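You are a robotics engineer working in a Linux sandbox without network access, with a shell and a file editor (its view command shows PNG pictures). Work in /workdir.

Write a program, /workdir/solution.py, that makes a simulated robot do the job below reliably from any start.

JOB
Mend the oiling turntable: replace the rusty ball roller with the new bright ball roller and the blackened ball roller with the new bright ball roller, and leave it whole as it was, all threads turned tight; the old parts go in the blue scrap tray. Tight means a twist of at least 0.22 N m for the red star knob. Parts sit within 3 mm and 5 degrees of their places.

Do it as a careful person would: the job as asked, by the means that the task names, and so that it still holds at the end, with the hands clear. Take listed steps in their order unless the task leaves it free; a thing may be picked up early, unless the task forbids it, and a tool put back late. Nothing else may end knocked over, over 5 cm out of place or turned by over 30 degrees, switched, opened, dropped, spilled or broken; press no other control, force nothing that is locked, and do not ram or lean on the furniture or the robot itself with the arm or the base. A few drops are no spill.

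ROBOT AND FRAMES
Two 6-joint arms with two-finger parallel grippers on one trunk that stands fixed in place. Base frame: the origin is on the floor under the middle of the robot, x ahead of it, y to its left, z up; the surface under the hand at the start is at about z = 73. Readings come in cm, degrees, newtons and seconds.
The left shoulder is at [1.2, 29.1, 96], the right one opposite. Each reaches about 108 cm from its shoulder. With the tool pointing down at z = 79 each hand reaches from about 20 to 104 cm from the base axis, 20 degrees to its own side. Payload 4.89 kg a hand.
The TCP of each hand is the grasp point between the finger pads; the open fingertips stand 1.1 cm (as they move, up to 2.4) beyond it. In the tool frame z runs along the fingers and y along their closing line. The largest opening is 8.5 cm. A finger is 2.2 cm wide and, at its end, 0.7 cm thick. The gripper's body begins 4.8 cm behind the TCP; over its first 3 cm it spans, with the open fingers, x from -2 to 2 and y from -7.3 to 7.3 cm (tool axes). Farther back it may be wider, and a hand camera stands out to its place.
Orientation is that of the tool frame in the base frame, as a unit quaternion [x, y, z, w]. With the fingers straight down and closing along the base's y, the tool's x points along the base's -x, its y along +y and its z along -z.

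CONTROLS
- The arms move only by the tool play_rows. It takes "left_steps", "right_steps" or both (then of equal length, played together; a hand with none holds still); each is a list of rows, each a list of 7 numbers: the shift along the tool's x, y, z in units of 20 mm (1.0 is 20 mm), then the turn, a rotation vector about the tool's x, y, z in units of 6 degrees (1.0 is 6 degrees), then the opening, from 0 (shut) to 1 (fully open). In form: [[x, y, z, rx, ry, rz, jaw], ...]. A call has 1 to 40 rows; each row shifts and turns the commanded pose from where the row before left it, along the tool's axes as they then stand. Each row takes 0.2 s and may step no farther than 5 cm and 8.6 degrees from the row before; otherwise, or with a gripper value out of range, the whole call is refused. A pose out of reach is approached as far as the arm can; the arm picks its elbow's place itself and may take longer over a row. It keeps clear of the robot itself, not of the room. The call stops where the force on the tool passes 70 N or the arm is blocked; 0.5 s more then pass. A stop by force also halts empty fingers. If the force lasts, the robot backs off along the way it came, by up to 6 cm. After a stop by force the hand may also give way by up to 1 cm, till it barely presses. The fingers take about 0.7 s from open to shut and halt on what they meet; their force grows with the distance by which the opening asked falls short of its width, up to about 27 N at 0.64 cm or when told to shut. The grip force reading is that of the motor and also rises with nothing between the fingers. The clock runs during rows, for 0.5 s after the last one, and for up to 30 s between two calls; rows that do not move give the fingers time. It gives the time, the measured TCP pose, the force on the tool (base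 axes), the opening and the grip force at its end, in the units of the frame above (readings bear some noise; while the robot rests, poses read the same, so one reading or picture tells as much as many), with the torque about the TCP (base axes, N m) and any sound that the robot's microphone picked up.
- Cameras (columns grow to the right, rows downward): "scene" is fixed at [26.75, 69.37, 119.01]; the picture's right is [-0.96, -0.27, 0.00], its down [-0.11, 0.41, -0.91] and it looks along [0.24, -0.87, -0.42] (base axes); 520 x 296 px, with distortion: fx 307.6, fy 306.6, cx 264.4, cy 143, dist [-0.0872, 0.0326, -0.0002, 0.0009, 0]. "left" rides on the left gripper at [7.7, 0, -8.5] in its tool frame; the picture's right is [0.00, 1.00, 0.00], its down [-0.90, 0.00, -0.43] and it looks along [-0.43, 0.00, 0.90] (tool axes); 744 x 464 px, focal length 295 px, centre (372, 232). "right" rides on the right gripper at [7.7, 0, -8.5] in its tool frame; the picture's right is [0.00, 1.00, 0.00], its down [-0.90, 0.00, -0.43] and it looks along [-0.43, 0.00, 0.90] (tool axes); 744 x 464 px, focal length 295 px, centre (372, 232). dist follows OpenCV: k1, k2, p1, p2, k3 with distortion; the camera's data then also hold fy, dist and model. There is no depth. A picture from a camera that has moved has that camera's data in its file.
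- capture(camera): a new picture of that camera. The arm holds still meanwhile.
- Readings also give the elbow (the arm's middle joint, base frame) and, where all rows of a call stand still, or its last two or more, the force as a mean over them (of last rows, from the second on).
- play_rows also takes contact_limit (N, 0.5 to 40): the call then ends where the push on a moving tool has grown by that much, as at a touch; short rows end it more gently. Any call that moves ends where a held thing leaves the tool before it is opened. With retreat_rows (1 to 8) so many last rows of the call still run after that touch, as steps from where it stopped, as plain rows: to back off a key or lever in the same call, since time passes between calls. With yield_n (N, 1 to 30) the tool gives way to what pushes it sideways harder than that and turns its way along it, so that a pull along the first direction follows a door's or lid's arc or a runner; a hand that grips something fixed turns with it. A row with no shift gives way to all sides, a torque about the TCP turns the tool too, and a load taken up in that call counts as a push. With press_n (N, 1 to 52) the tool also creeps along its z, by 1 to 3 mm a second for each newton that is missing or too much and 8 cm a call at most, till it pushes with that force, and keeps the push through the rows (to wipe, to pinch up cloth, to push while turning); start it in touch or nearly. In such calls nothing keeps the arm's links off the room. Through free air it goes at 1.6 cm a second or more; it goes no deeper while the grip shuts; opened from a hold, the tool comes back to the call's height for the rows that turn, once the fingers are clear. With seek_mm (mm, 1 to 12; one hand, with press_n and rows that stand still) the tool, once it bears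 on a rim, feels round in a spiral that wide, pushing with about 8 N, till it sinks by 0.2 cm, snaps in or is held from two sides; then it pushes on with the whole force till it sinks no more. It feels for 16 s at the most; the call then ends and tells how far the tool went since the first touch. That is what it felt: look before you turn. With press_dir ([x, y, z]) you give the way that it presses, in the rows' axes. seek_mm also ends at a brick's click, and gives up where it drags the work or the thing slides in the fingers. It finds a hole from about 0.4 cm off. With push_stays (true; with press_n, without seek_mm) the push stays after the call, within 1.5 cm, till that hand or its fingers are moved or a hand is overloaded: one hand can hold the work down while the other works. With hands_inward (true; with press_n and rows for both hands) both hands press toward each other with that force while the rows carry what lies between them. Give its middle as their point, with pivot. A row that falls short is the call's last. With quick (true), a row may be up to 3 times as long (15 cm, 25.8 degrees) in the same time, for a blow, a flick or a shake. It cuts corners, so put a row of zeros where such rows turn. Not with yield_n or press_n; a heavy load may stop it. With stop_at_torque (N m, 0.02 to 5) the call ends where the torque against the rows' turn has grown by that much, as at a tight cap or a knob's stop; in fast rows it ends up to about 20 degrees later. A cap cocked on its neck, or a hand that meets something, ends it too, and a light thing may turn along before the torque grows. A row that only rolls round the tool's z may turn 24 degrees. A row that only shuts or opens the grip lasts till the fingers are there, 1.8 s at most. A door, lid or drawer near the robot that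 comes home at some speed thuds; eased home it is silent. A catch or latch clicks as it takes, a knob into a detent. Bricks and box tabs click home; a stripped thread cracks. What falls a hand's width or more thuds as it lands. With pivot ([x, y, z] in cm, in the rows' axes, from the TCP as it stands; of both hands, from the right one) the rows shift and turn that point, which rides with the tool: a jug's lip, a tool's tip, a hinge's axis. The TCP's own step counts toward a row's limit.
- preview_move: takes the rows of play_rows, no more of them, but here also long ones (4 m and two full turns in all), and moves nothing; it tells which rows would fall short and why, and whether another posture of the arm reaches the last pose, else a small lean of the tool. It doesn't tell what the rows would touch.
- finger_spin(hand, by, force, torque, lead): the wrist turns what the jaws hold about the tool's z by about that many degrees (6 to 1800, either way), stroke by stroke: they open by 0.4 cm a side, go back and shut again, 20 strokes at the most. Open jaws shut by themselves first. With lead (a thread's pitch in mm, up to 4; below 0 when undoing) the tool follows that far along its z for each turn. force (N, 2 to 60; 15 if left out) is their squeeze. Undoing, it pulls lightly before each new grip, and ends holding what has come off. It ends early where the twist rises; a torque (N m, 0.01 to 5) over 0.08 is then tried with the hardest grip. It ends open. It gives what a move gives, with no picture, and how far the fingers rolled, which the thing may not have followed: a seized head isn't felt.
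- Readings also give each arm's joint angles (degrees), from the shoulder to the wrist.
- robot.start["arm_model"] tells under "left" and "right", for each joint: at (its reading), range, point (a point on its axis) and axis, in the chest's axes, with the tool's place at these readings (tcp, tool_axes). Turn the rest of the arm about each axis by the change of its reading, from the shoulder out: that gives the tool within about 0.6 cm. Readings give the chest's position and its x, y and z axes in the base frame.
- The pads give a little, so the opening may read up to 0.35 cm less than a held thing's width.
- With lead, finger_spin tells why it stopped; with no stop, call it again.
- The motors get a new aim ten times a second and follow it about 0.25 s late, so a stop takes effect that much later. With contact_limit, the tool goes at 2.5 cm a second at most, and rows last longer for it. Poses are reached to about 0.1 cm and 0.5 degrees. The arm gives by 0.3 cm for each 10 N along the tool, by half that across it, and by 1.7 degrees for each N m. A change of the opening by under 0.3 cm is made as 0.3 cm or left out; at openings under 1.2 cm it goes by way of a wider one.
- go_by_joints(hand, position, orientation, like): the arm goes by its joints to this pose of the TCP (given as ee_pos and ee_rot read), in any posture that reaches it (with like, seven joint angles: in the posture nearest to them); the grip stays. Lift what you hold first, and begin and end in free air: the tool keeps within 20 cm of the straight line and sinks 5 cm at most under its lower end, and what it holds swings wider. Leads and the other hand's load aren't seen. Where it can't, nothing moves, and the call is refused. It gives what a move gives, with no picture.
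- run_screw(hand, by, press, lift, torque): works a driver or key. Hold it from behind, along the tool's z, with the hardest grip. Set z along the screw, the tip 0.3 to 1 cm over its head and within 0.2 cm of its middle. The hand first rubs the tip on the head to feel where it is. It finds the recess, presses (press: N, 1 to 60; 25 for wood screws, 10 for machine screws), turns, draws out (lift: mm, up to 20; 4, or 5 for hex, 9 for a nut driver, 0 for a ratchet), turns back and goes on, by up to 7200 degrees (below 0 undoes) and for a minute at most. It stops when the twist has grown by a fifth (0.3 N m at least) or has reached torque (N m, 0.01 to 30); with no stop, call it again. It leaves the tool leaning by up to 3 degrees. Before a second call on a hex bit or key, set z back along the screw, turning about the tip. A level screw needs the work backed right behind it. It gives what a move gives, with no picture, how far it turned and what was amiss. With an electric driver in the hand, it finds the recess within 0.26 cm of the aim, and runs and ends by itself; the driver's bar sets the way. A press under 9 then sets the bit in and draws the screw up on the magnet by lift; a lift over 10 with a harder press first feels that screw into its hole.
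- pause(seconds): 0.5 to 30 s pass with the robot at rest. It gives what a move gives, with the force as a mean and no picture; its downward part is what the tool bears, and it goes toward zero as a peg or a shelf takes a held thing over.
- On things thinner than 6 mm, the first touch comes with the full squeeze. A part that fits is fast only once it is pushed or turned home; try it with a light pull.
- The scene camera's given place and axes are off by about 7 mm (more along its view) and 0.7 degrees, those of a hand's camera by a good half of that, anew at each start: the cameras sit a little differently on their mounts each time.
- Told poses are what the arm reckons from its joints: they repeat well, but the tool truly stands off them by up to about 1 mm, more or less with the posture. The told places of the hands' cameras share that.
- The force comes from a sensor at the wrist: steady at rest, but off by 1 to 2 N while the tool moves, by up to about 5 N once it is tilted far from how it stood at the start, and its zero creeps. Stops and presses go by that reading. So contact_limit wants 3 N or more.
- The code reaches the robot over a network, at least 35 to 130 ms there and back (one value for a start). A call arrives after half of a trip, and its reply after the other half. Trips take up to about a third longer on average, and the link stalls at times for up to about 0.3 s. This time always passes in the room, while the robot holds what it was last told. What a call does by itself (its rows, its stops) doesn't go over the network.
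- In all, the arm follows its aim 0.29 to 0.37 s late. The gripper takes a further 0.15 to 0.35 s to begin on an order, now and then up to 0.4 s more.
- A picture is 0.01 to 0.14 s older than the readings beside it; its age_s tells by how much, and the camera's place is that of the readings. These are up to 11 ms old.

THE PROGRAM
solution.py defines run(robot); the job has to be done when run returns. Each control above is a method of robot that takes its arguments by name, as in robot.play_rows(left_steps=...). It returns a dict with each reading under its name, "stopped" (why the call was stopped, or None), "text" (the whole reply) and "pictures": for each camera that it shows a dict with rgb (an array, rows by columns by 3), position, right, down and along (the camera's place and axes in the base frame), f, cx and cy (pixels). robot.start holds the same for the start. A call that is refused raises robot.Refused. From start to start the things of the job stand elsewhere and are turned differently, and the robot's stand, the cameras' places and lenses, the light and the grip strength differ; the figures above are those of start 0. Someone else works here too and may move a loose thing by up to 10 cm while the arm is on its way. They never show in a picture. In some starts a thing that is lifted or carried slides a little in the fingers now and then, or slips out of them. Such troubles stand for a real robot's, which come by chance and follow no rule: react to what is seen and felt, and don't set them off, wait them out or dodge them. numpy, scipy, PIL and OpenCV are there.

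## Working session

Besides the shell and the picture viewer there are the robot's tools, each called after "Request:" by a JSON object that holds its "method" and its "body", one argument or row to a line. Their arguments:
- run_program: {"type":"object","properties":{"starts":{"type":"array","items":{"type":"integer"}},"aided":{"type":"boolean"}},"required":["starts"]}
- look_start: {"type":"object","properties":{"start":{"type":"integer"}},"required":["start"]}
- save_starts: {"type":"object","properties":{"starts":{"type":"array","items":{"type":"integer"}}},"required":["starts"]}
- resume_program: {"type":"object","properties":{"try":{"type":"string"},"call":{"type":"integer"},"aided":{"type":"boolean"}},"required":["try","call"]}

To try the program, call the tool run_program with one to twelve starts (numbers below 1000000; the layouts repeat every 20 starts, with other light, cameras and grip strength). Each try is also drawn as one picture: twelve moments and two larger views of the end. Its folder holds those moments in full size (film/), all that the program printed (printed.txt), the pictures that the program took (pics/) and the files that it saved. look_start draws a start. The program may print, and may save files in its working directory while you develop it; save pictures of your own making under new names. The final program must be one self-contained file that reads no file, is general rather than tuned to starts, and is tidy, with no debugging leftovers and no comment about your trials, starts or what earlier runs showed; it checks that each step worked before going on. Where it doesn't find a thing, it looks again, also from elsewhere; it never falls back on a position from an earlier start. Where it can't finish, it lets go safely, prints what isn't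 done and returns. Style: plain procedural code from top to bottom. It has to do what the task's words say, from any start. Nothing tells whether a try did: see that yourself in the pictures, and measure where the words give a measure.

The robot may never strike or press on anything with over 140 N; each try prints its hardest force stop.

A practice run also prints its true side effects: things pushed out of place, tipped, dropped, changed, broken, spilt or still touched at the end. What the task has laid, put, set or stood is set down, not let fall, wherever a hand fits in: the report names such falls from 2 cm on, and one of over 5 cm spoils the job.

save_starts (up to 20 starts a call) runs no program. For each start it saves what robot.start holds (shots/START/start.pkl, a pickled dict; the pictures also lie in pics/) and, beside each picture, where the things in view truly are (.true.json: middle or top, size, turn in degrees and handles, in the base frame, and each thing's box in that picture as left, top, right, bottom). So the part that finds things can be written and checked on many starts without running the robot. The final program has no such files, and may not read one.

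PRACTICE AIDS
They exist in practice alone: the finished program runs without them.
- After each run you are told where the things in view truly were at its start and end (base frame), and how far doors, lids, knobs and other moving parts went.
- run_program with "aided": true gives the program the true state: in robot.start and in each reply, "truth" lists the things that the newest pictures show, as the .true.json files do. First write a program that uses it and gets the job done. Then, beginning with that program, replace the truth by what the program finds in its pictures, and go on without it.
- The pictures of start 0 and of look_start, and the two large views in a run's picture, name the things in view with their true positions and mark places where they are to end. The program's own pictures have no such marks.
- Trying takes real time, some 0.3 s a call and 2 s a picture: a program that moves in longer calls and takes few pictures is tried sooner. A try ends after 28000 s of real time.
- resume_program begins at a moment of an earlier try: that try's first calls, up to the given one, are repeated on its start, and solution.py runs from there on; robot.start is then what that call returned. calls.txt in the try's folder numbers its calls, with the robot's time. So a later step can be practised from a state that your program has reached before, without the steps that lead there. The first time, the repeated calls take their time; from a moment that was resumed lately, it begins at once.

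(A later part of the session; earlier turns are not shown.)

View /workdir/dev/scenes0.png

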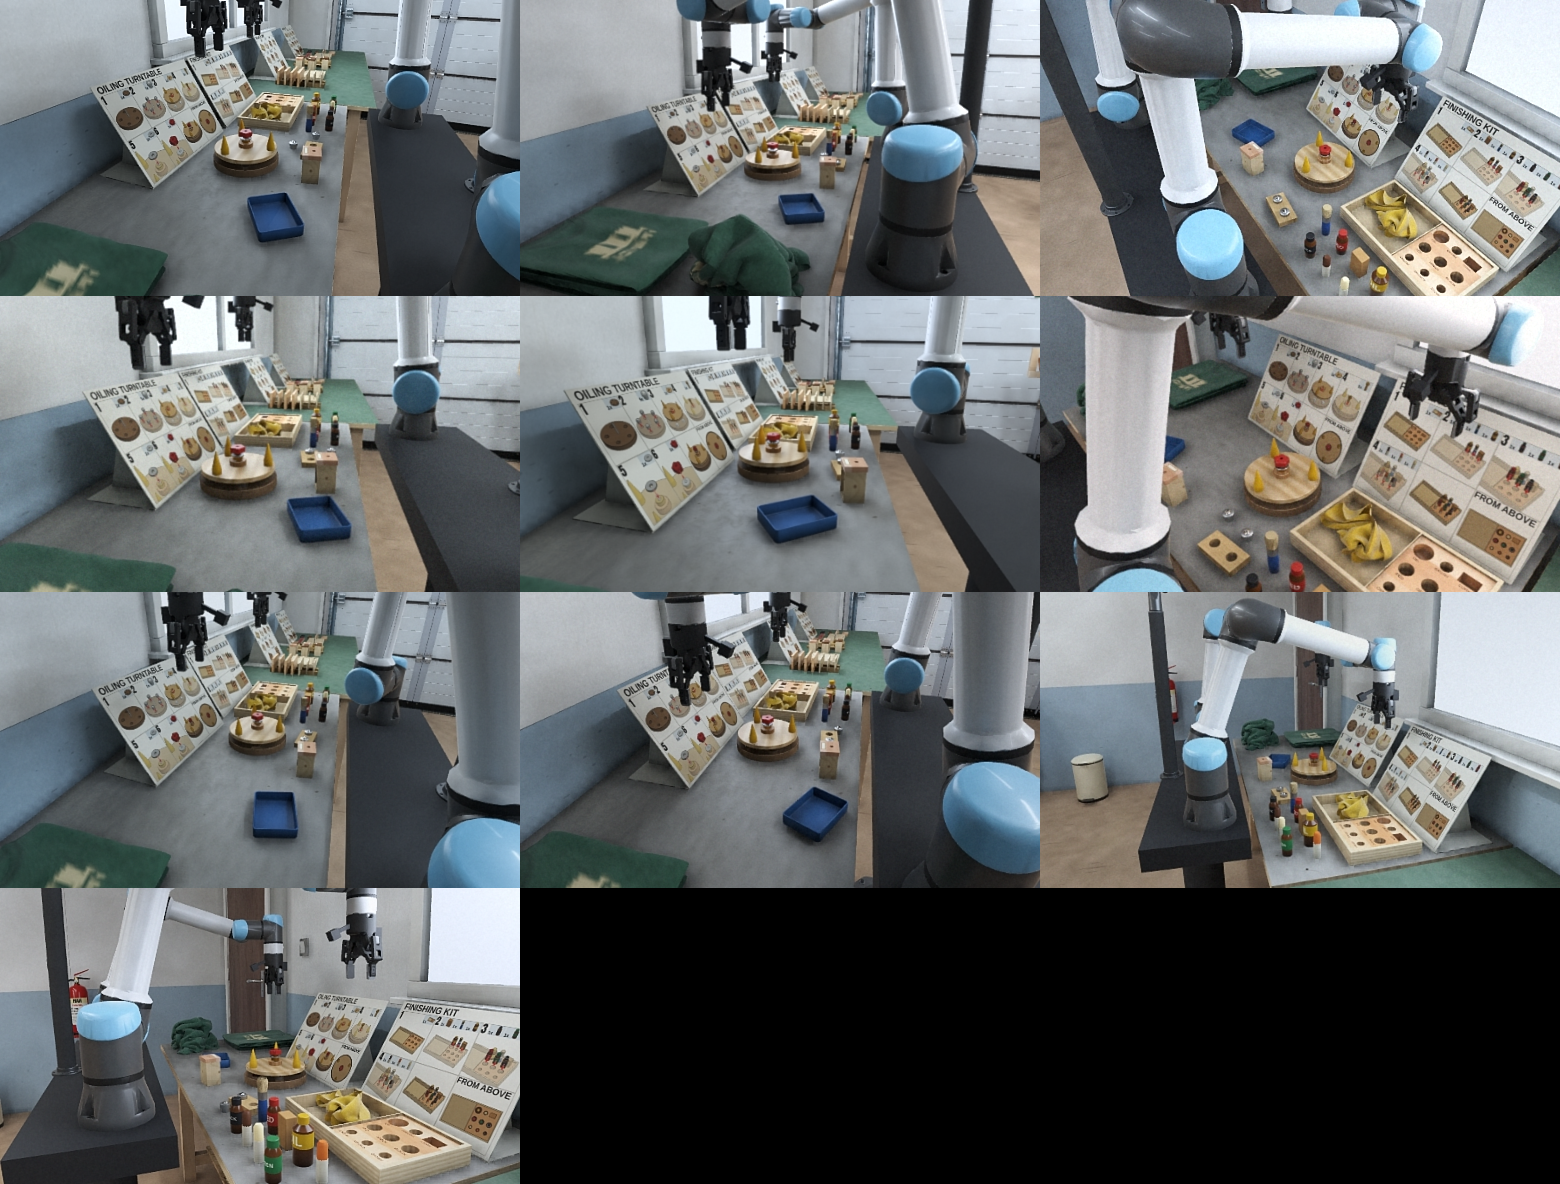

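View /workdir/dev/scenes1.png

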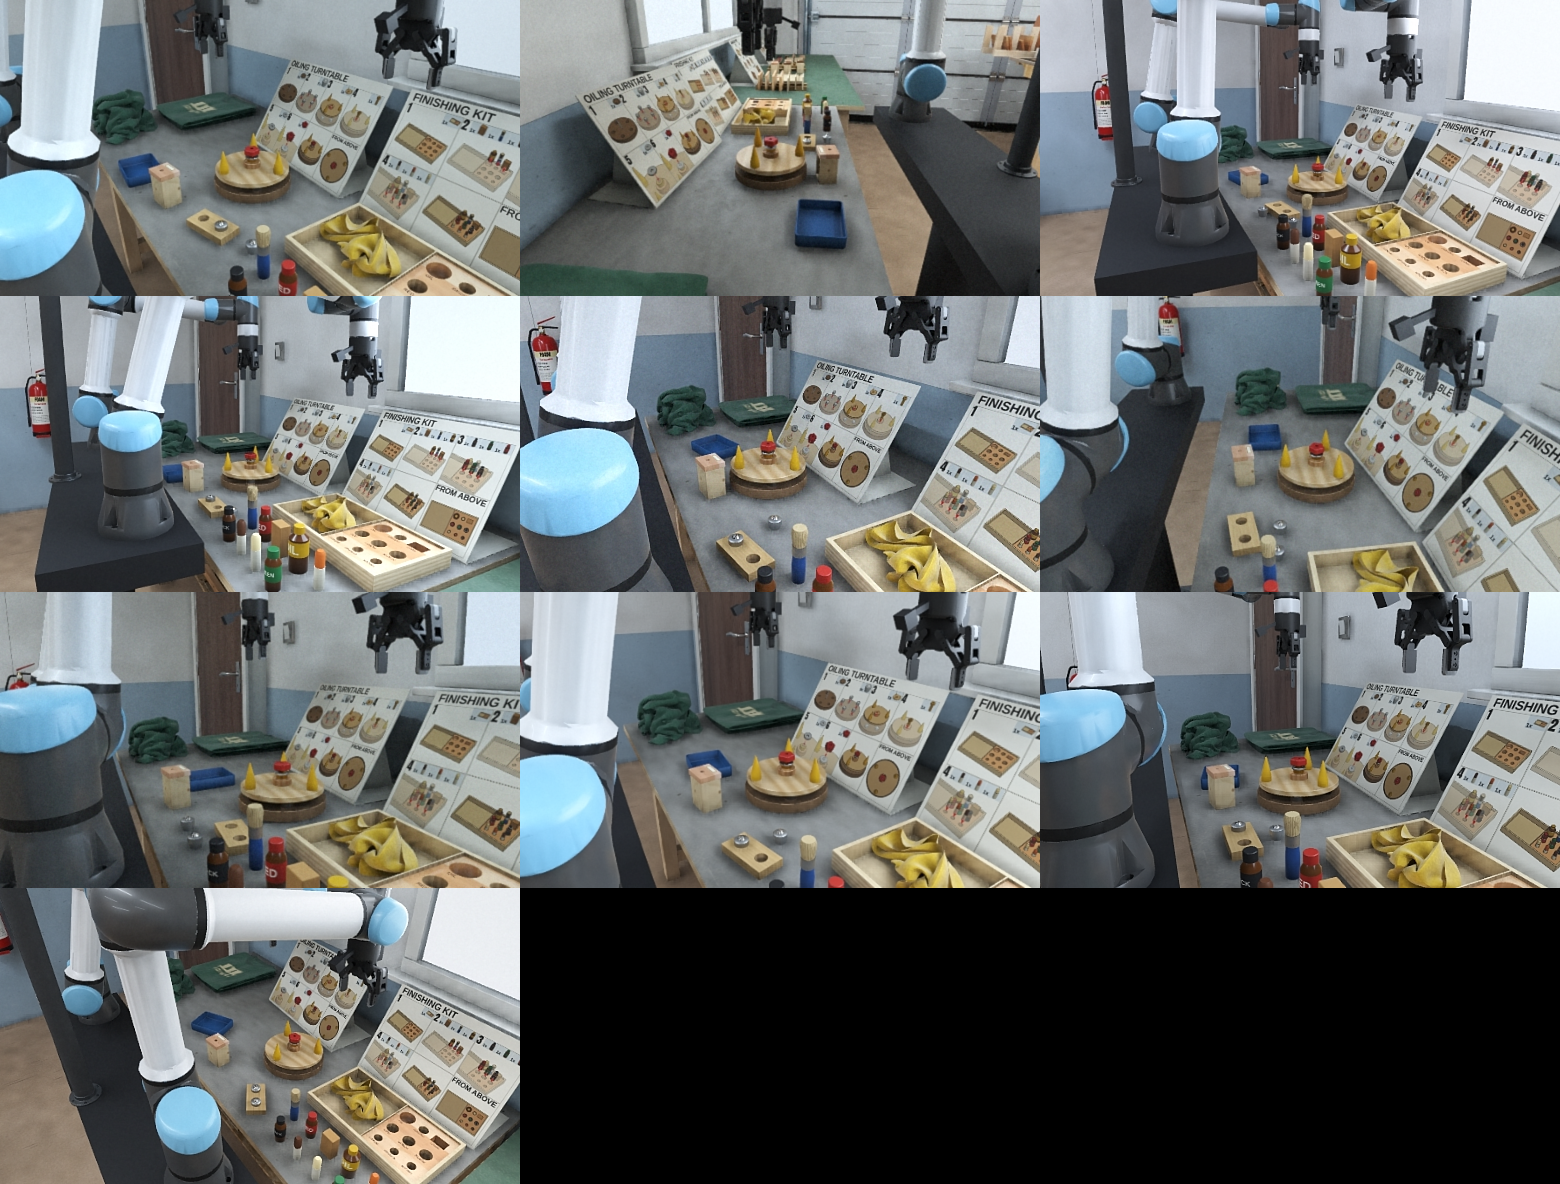

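```bash
cd /workdir; cat > dev/lib0.py <<'E'
import numpy as np, cv2
from scipy.spatial.transform import Rotation as Rot

DOWN = np.diag([-1.0, 1.0, -1.0])
CAM = np.array([7.7, 0, -8.5])
S = {}

def note(r):
    S['r'] = r
    return r

def pose(hand):
    r = S['r']
    return np.array(r[hand + '_ee_pos'], float), Rot.from_quat(r[hand + '_ee_rot']).as_matrix()

def down(yaw=0.0, pitch=0.0):
    return Rot.from_euler('z', yaw, degrees=True).as_matrix() @ Rot.from_euler('y', -pitch, degrees=True).as_matrix() @ DOWN

def rows_to(p0, R0, p1, R1, jaw, step=3.0, turn=8.0):
    rv = Rot.from_matrix(R0.T @ R1).as_rotvec()
    n = int(max(1, np.ceil(np.linalg.norm(p1 - p0) / step), np.ceil(np.degrees(np.linalg.norm(rv)) / turn)))
    rows = []
    for i in range(n):
        R = R0 @ Rot.from_rotvec(rv * i / n).as_matrix()
        d = R.T @ (p1 - p0) / n / 2.0
        rows.append([*map(float, d), *map(float, np.degrees(rv) / n / 6.0), float(jaw)])
    return rows

def move(robot, hand, p, R=None, jaw=1.0, step=3.0, turn=8.0, **kw):
    p0, R0 = pose(hand)
    rows = rows_to(p0, R0, np.array(p, float), R0 if R is None else R, jaw, step, turn)
    for i in range(0, len(rows), 40):
        r = note(robot.play_rows(**{hand + '_steps': rows[i:i + 40]}, **kw))
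        if r['stopped']:
            print('stopped', r['stopped'])
            break
    return r

def brief(hand, tag=''):
    r = S['r']
    p, R = pose(hand)
    print(tag, 't', r['clock'], 'p', r[hand+'_ee_pos'], 'zax', R[:,2].round(3), 'yaw %.1f'%np.degrees(np.arctan2(-R[1,0],-R[0,0])), 'F', r[hand+'_force'], 'T', r[hand+'_torque'], 'gap', r[hand+'_finger_gap'], 'gf', r[hand+'_gripper_force'], 'J', r[hand+'_joint angles'], r['stopped'])

def truth(r, name):
    t = r['truth']
    if isinstance(t, dict):
        t = t.get('things', t)
    return [x for x in t if x['name'] == name]
E
cat dev/lib0.py > solution.py; cat >> solution.py <<'E'

def run(robot):
    note(robot.start)
    print(robot.start['truth'])
    h = 'left'
    def view(target, yaw, pitch, dist):
        R = down(yaw, pitch)
        along = R @ np.array([-0.4307, 0, 0.9025])
        p = np.array(target) - along * dist - R @ CAM
        r = move(robot, h, p, R)
        print(p)
        brief(h)
        print(r.keys(), list(r['pictures']))
        r = note(robot.capture(camera=h))
        return r
    r = view([80.6, -9.2, 86.3], 0, 28, 28)
    print(r['text'])
    view([83.6, 0, 91], 0, 28, 19)
    view([83.6, -18, 91], 0, 28, 19)
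    view([77.6, -18, 82], 0, 20, 22)
    view([77.6, 0, 82], 0, 20, 22)
    view([53.8, -9.4, 81], 0, -25, 22)
    view([53.8, -9.4, 81], 0, 0, 18)
    move(robot, h, [50, 10, 100], down(-90, 0))
    view([53.8, -9.4, 79], -90, 30, 24)
    view([53.8, -9.4, 79], -90, 45, 26)
    move(robot, h, [50, 10, 100], down(-90, 0))
    view([38, -25, 74], 0, -25, 30)
    view([40, 0, 74], 0, -25, 42)
E
```

```text
(no output)
```

Request:
{"method": "run_program", "body": {
  "starts": [0],
  "aided": true
}}

```text
start 0: the program crashed; ended at 3 s after 2 calls; force stops 0; side effects: none; picture: runs/002_start0/film.png
truly, at the start (base frame, cm): turntable base middle [53.8, -9.4, 77.6], turned -92.0 degrees; bright ball roller middle [35.0, -33.1, 74.4], turned -126.0 degrees; bright ball roller middle [41.5, -23.1, 74.4], turned 75.0 degrees; turntable disc middle [53.8, -9.4, 80.8], turned -92.0 degrees; brass bush middle [53.8, -9.4, 78.3], turned -92.0 degrees; wide washer middle [53.8, -9.4, 81.1], turned -92.0 degrees; red star knob middle [53.8, -9.4, 82.4], turned -92.0 degrees; turn scrap top [38.9, 15.9, 73.4], turned -61.0 degrees; yellow duster middle [57.0, -46.4, 75.8], its own corners [[54.4, -43.5, 73.9], [57.6, -54.3, 73.7], [56.2, -43.4, 78.1], [58.3, -37.4, 76.5]], 18% lying open; wax brush middle [38.5, -39.5, 78.3], turned -90.0 degrees; finishing box leaflet middle [79.4, -54.5, 86.3], turned -90.0 degrees; red stain bottle middle [38.5, -46.7, 77.0], turned -90.0 degrees; blue scrap tray middle [38.9, 15.9, 74.5], turned -61.0 degrees; pale drawer middle [33.5, -5.0, 77.4], turned -83.0 degrees; finishing box middle [56.0, -55.5, 75.0], turned -90.0 degrees; turntable leaflet middle [80.6, -9.2, 86.3], turned -94.0 degrees
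truly, at the end (base frame, cm): turntable base middle [53.8, -9.4, 77.6], turned -92.0 degrees; bright ball roller middle [35.0, -33.1, 74.4], turned -126.0 degrees; bright ball roller middle [41.5, -23.1, 74.4], turned 75.0 degrees; turntable disc middle [53.8, -9.4, 80.8], turned -92.0 degrees; brass bush middle [53.8, -9.4, 78.3], turned -92.0 degrees; wide washer middle [53.8, -9.4, 81.1], turned -92.0 degrees; red star knob middle [53.8, -9.4, 82.4], turned -92.0 degrees; turn scrap top [38.9, 15.9, 73.4], turned -61.0 degrees; turntable leaflet middle [80.6, -9.2, 86.3], turned -94.0 degrees; yellow duster middle [57.0, -46.4, 75.8], its own corners [[54.4, -43.5, 73.9], [57.6, -54.3, 73.7], [56.2, -43.4, 78.1], [58.3, -37.4, 76.5]], 18% lying open; wax brush middle [38.5, -39.5, 78.3], turned -90.0 degrees; finishing box leaflet middle [79.4, -54.5, 86.3], turned -90.0 degrees; red stain bottle middle [38.5, -46.7, 77.0], turned -90.0 degrees; finishing box middle [56.0, -55.5, 75.0], turned -90.0 degrees; pale drawer middle [33.5, -5.0, 77.4], turned -83.0 degrees; cork block middle [38.5, -53.9, 76.5], turned -90.0 degrees
, -37.4, 76.4], [54.0, -37.5, 75.3]], 'top_z': 79.8, 'own_corners': [[54.4, -43.5, 73.9], [57.6, -54.3, 73.7], [56.2, -43.4, 78.1], [58.3, -37.4, 76.5]], 'lies_open': 0.18}, {'name': 'wax brush', 'centre': [38.5, -39.5, 78.3], 'size': [2.7, 2.7, 10.6], 'yaw': -90.0, 'tilt': 0, 'foot_top_z': [73.0, 83.6]}, {'name': 'finishing box leaflet', 'centre': [79.4, -54.5, 86.3], 'size': [42.0, 19.3, 26.5], 'yaw': -90.0, 'tilt': 0, 'foot_top_z': [73.0, 99.5]}, {'name': 'red stain bottle', 'centre': [38.5, -46.7, 77.0], 'size': [3.0, 3.0, 8.0], 'yaw': -90.0, 'tilt': 0, 'foot_top_z': [73.0, 81.0]}, {'name': 'blue scrap tray', 'centre': [38.9, 15.9, 74.5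], 'size': [13.0, 10.0, 3.0], 'yaw': -61.0, 'tilt': 0, 'foot_top_z': [73.0, 76.0]}, {'name': 'pale drawer', 'centre': [33.5, -5.0, 77.4], 'size': [6.1, 5.1, 8.8], 'yaw': -83.0, 'tilt': 0, 'foot_top_z': [73.0, 81.8]}, {'name': 'finishing box', 'centre': [56.0, -55.5, 75.0], 'size': [38.0, 20.8, 4.0], 'yaw': -90.0, 'tilt': 0, 'foot_top_z': [73.0, 77.0]}, {'name': 'turntable leaflet', 'centre': [80.6, -9.2, 86.3], 'size': [42.0, 19.3, 26.5], 'yaw': -94.0, 'tilt': 0, 'foot_top_z': [73.0, 99.5]}]
[68.87766357 -9.2        99.06032291]
 t 2.6 p [68.81, -9.26, 99.08] zax [ 0.468 -0.001 -0.884] yaw 0.2 F [0.0, 0.4, 0.5] T [-0.07, 0.07, 0.03] gap 8.52 gf 0.0 J [34.2, 36.8, 0.0, 73.5, 134.0, 105.2, 31.1] None
dict_keys(['stopped', 'text', 'clock', 'left_ee_pos', 'left_ee_rot', 'left_force', 'left_torque', 'left_finger_gap', 'left_gripper_force', 'left_joint angles', 'left_elbow', 'right_ee_pos', 'right_ee_rot', 'right_force', 'right_torque', 'right_finger_gap', 'right_gripper_force', 'right_joint angles', 'right_elbow', "left joints allow a turn about the tool's z of", 'chest position', 'chest axes', 'truth', 'pictures']) []
taken
Traceback (most recent call last):
  File "solution.py", line 66, in run
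    view([83.6, 0, 91], 0, 28, 19)
    ~~~~^^^^^^^^^^^^^^^^^^^^^^^^^^
  File "solution.py", line 58, in view
    r = move(robot, h, p, R)
  File "solution.py", line 30, in move
    p0, R0 = pose(hand)
             ~~~~^^^^^^
  File "solution.py", line 14, in pose
    return np.array(r[hand + '_ee_pos'], float), Rot.from_quat(r[hand + '_ee_rot']).as_matrix()
                    ~^^^^^^^^^^^^^^^^^^
KeyError: 'left_ee_pos'
```

```bash
cd /workdir; sed -i 's/r = note(robot.capture(camera=h))/r = robot.capture(camera=h)/' solution.py; sed -i 's/    print(robot.start\[.truth.\])//' solution.py; ls -R runs | head -40; cat runs/002_start0/calls.txt
```

```text
runs:
002_start0

runs/002_start0:
calls.txt
film
film.png
pics
printed.txt
solution.py

runs/002_start0/film:
00_0s.png
01_0s.png
02_0s.png
03_0s.png
04_0s.png
05_0s.png
06_3s.png
07_3s.png
08_3s.png
09_3s.png
10_3s.png
11_3s.png

runs/002_start0/pics:
000_left.json
000_left.png
000_right.json
000_right.png
000_scene.json
000_scene.png
002_left.json
002_left.png
1 2.6 s play_rows
2 2.7 s capture
```

Request:
{"method": "run_program", "body": {
  "starts": [0],
  "aided": true
}}

```text
start 0: the program ran to its end; ended at 29 s after 24 calls; force stops 0; side effects: none; picture: runs/003_start0/film.png
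truly, at the start (base frame, cm): turntable base middle [53.8, -9.4, 77.6], turned -92.0 degrees; bright ball roller middle [35.0, -33.1, 74.4], turned -126.0 degrees; bright ball roller middle [41.5, -23.1, 74.4], turned 75.0 degrees; turntable disc middle [53.8, -9.4, 80.8], turned -92.0 degrees; brass bush middle [53.8, -9.4, 78.3], turned -92.0 degrees; wide washer middle [53.8, -9.4, 81.1], turned -92.0 degrees; red star knob middle [53.8, -9.4, 82.4], turned -92.0 degrees; turn scrap top [38.9, 15.9, 73.4], turned -61.0 degrees; yellow duster middle [57.0, -46.4, 75.8], its own corners [[54.4, -43.5, 73.9], [57.6, -54.3, 73.7], [56.2, -43.4, 78.1], [58.3, -37.4, 76.5]], 18% lying open; wax brush middle [38.5, -39.5, 78.3], turned -90.0 degrees; finishing box leaflet middle [79.4, -54.5, 86.3], turned -90.0 degrees; red stain bottle middle [38.5, -46.7, 77.0], turned -90.0 degrees; blue scrap tray middle [38.9, 15.9, 74.5], turned -61.0 degrees; pale drawer middle [33.5, -5.0, 77.4], turned -83.0 degrees; finishing box middle [56.0, -55.5, 75.0], turned -90.0 degrees; turntable leaflet middle [80.6, -9.2, 86.3], turned -94.0 degrees
truly, at the end (base frame, cm): turntable base middle [53.8, -9.4, 77.6], turned -92.0 degrees; bright ball roller middle [35.0, -33.1, 74.4], turned -126.0 degrees; bright ball roller middle [41.5, -23.1, 74.4], turned 75.0 degrees; turntable disc middle [53.8, -9.4, 80.8], turned -92.0 degrees; brass bush middle [53.8, -9.4, 78.3], turned -92.0 degrees; wide washer middle [53.8, -9.4, 81.1], turned -92.0 degrees; red star knob middle [53.8, -9.4, 82.4], turned -92.0 degrees; turn scrap top [38.9, 15.9, 73.4], turned -61.0 degrees; pale drawer middle [33.5, -5.0, 77.4], turned -83.0 degrees; yellow duster middle [57.0, -46.4, 75.8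], its own corners [[54.4, -43.5, 73.9], [57.6, -54.3, 73.7], [56.2, -43.4, 78.1], [58.3, -37.4, 76.5]], 18% lying open; blue scrap tray middle [38.9, 15.9, 74.5], turned -61.0 degrees; wax brush middle [38.5, -39.5, 78.3], turned -90.0 degrees; finishing box leaflet middle [79.4, -54.5, 86.3], turned -90.0 degrees; spare roller holder middle [34.9, -21.0, 73.9], turned -93.0 degrees; red stain bottle middle [38.5, -46.7, 77.0], turned -90.0 degrees; finishing box middle [56.0, -55.5, 75.0], turned -90.0 degrees
, -0.5, 89.06] zax [-0.007 -0.494 -0.87 ] yaw -90.0 F [0.3, 0.0, 0.2] T [0.02, 0.03, -0.05] gap 8.52 gf 0.0 J [18.9, 23.1, 0.0, 109.9, 143.1, 62.1, -68.7] None
dict_keys(['stopped', 'text', 'clock', 'left_ee_pos', 'left_ee_rot', 'left_force', 'left_torque', 'left_finger_gap', 'left_gripper_force', 'left_joint angles', 'left_elbow', 'right_ee_pos', 'right_ee_rot', 'right_force', 'right_torque', 'right_finger_gap', 'right_gripper_force', 'right_joint angles', 'right_elbow', "left joints allow a turn about the tool's z of", 'chest position', 'chest axes', 'truth', 'pictures']) []
[53.8         3.65545392 87.10825204]
 t 20.6 p [53.81, 3.63, 87.08] zax [ 0.001 -0.706 -0.708] yaw -90.4 F [0.3, 0.0, 0.1] T [0.01, 0.04, -0.07] gap 8.52 gf 0.0 J [9.2, 25.0, 0.0, 119.6, 153.7, 45.9, -77.4] None
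dict_keys(['stopped', 'text', 'clock', 'left_ee_pos', 'left_ee_rot', 'left_force', 'left_torque', 'left_finger_gap', 'left_gripper_force', 'left_joint angles', 'left_elbow', 'right_ee_pos', 'right_ee_rot', 'right_force', 'right_torque', 'right_finger_gap', 'right_gripper_force', 'right_joint angles', 'right_elbow', "left joints allow a turn about the tool's z of", 'chest position', 'chest axes', 'truth', 'pictures']) []
[ 41.11830126 -25.          93.04115709]
 t 26.1 p [40.99, -25.0, 92.9] zax [-0.429  0.008 -0.903] yaw 0.1 F [-0.3, 0.0, 0.3] T [-0.01, -0.04, -0.04] gap 8.52 gf 0.1 J [46.5, 48.4, 0.0, 50.8, 80.8, 72.2, 43.5] None
dict_keys(['stopped', 'text', 'clock', 'left_ee_pos', 'left_ee_rot', 'left_force', 'left_torque', 'left_finger_gap', 'left_gripper_force', 'left_joint angles', 'left_elbow', 'right_ee_pos', 'right_ee_rot', 'right_force', 'right_torque', 'right_finger_gap', 'right_gripper_force', 'right_joint angles', 'right_elbow', "left joints allow a turn about the tool's z of", 'chest position', 'chest axes', 'truth', 'pictures']) []
[ 43.01109586   0.         105.04073065]
 t 29.0 p [43.1, 0.12, 104.95] zax [-0.418 -0.006 -0.908] yaw -0.1 F [-0.6, -0.4, 0.3] T [0.09, -0.09, -0.08] gap 8.52 gf 0.1 J [29.2, 18.5, 0.0, 79.8, 76.6, 77.9, 26.8] None
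dict_keys(['stopped', 'text', 'clock', 'left_ee_pos', 'left_ee_rot', 'left_force', 'left_torque', 'left_finger_gap', 'left_gripper_force', 'left_joint angles', 'left_elbow', 'right_ee_pos', 'right_ee_rot', 'right_force', 'right_torque', 'right_finger_gap', 'right_gripper_force', 'right_joint angles', 'right_elbow', "left joints allow a turn about the tool's z of", 'chest position', 'chest axes', 'truth', 'pictures']) []
```

```bash
cd /workdir; ls runs/003_start0/pics
```

```text
000_left.json
000_left.png
000_right.json
000_right.png
000_scene.json
000_scene.png
002_left.json
002_left.png
004_left.json
004_left.png
007_left.json
007_left.png
009_left.json
009_left.png
011_left.json
011_left.png
014_left.json
014_left.png
016_left.json
016_left.png
020_left.json
020_left.png
022_left.json
022_left.png
026_left.json
026_left.png
028_left.json
028_left.png
```

View /workdir/runs/003_start0/pics/002_left.png

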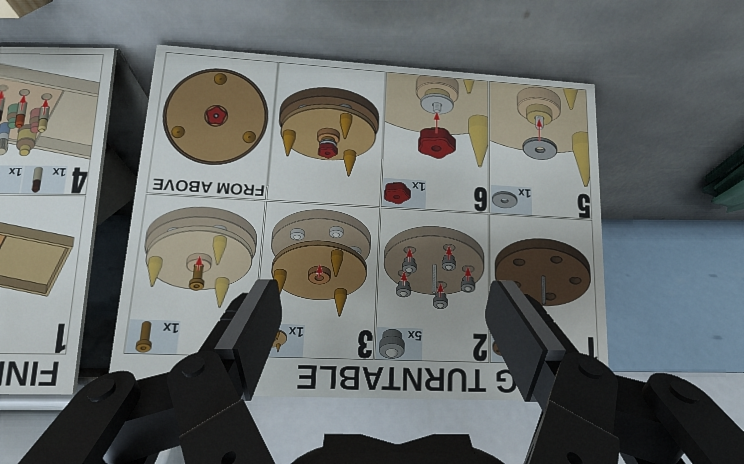

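```bash
cd /workdir; cat > dev/mont.py <<'E'
import sys,cv2,numpy as np
# usage: mont.py out cols scale rot files...
out,cols,scale,rot=sys.argv[1],int(sys.argv[2]),float(sys.argv[3]),int(sys.argv[4])
ims=[]
for f in sys.argv[5:]:
    crop=None
    if ':' in f:
        f,c=f.split(':'); crop=list(map(int,c.split(',')))
    im=cv2.imread(f)
    if crop: im=im[crop[1]:crop[3],crop[0]:crop[2]]
    if rot: im=im[::-1,::-1]
    im=cv2.resize(im,None,fx=scale,fy=scale,interpolation=cv2.INTER_CUBIC if scale>1 else cv2.INTER_AREA)
    cv2.putText(im,'/'.join(f.split('/')[-3::2]),(3,14),0,0.45,(0,255,255),1)
    ims.append(im)
h=max(i.shape[0] for i in ims); w=max(i.shape[1] for i in ims)
rows=(len(ims)+cols-1)//cols
W=np.zeros((h*rows,w*cols,3),np.uint8)
for k,im in enumerate(ims):
    W[(k//cols)*h:(k//cols)*h+im.shape[0],(k%cols)*w:(k%cols)*w+im.shape[1]]=im
cv2.imwrite(out,W)
E
P=runs/003_start0/pics; python3 dev/mont.py dev/a.png 2 1.3 1 $P/004_left.png $P/007_left.png $P/009_left.png $P/011_left.png;  python3 dev/mont.py dev/b.png 2 1.2 1 $P/014_left.png $P/016_left.png $P/020_left.png $P/022_left.png $P/026_left.png $P/028_left.png
```

```text
(no output)
```

View /workdir/dev/a.png

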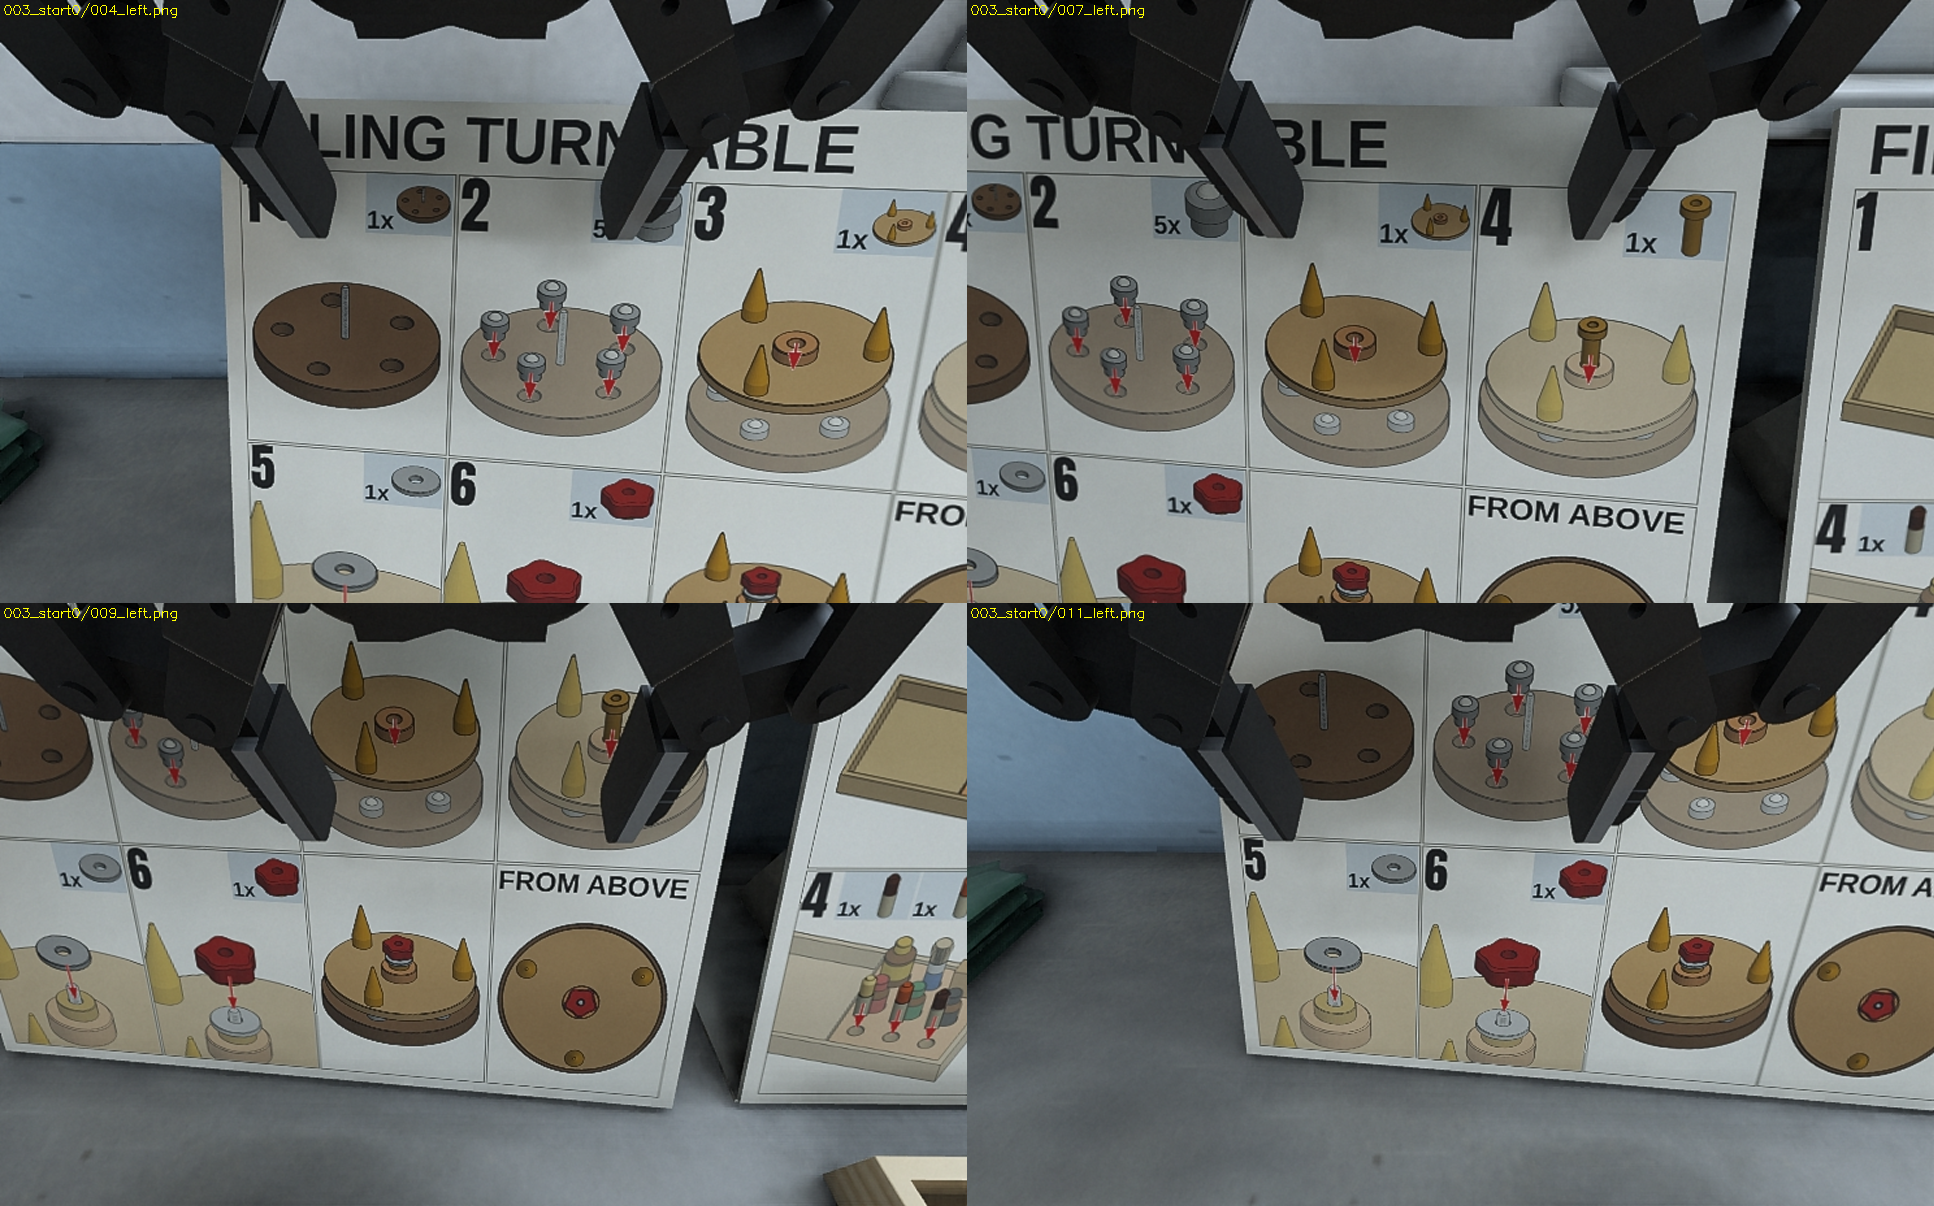

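View /workdir/dev/b.png

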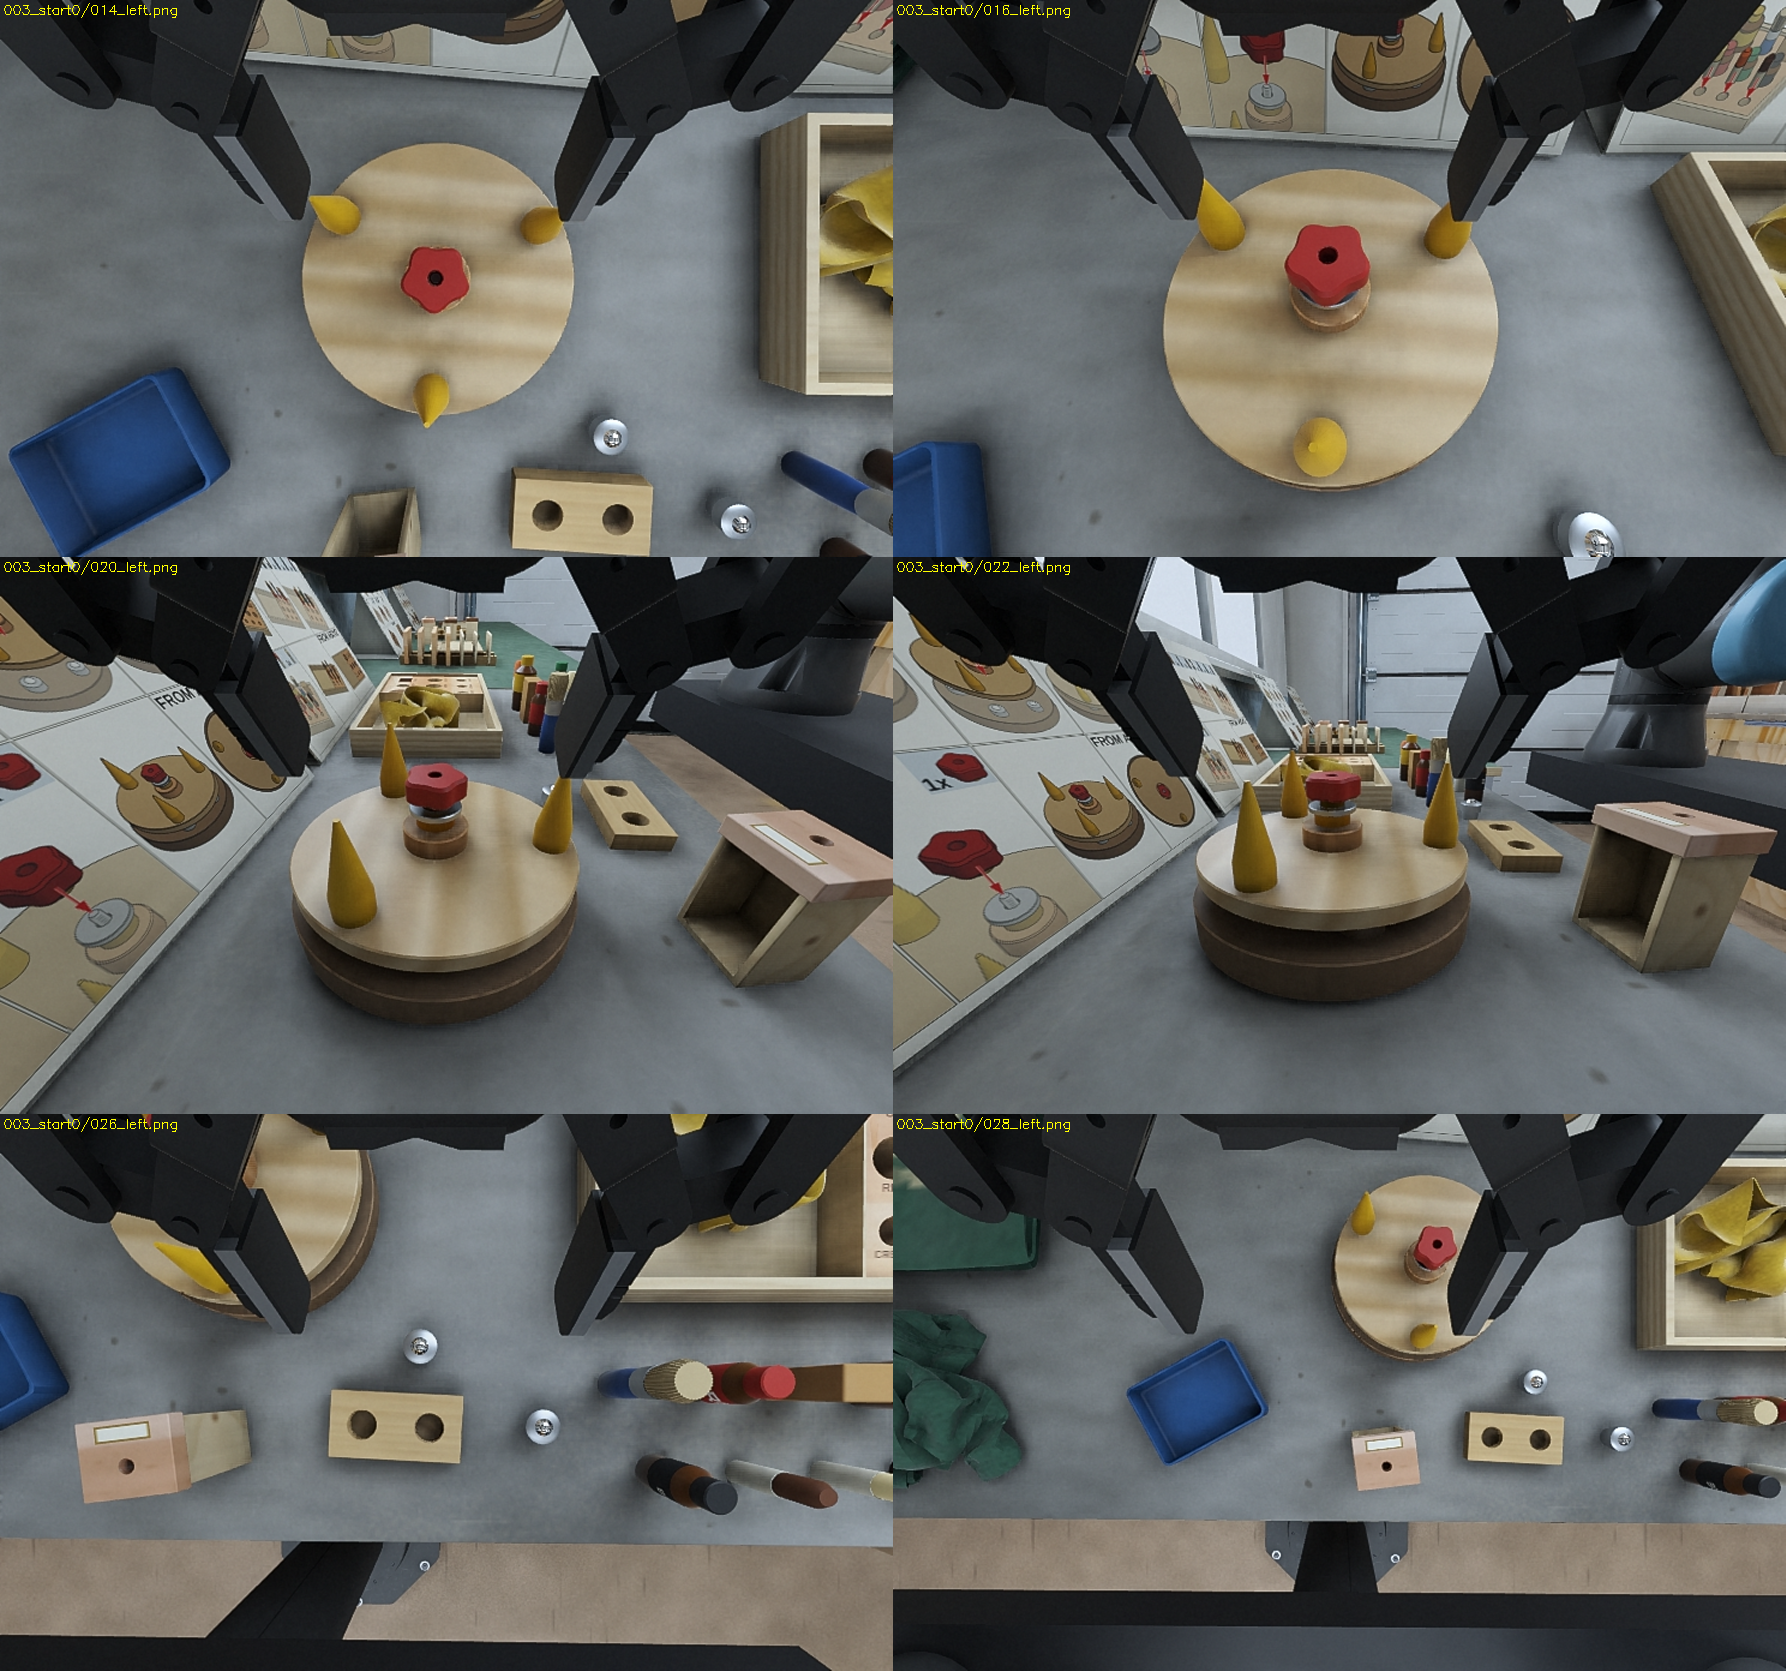

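```bash
cd /workdir; cat >> dev/lib0.py <<'E'

def still(robot, hand, jaw, n=3, **kw):
    return note(robot.play_rows(**{hand + '_steps': [[0, 0, 0, 0, 0, 0, jaw]] * n}, **kw))

def goto(robot, hand, p, R, jaw, **kw):
    r = move(robot, hand, p, R, jaw, **kw)
    return r

def show(robot, cam, names=('red star knob', 'wide washer', 'brass bush', 'turntable disc', 'turntable base')):
    r = robot.capture(camera=cam)
    for t in r['truth']:
        if t['name'] in names or 'roller' in t['name'] and 'rollers' in names:
            print('   T', t['name'], t['centre'], t['yaw'], t['tilt'], t['foot_top_z'])
    return r

def extra(r):
    skip = ('left_', 'right_', 'chest', 'clock')
    print('   >', ' | '.join(l for l in r['text'].split('\n') if not l.startswith(skip)))
E
cat dev/lib0.py > solution.py; cat >> solution.py <<'E'

def run(robot):
    note(robot.start)
    h = 'left'
    c = np.array(truth(robot.start, 'red star knob')[0]['centre'])
    R = down(0)
    for g in (8.5, 5.0, 4.0, 2.8):
        move(robot, h, [52, 14, 77.5], R, g / 8.5)
        still(robot, h, g / 8.5, 4)
        r = move(robot, h, [52, 14, 73.5], R, g / 8.5, step=0.15, contact_limit=4)
        brief(h, 'touch %.1f' % g); extra(r)
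        r = note(robot.pause(seconds=0.5)); brief(h)
        move(robot, h, [52, 14, 77.5], R, g / 8.5)
    move(robot, h, [52, 14, 92], R, 0.7)
    move(robot, h, [c[0], c[1], 92], R, 0.7)
    brief(h, 'above')
    show(robot, h)
    move(robot, h, [c[0], c[1], 84.0], R, 0.7)
    r = still(robot, h, 0.7)
    brief(h, 'at knob'); extra(r)
    show(robot, h)
    for k in range(8):
        r = note(robot.finger_spin(hand=h, by=-360, lead=-1.25))
        brief(h, 'spin'); extra(r)
        show(robot, h)
        if r['left_gripper_force'] > 3: break
E
```

```text
(no output)
```

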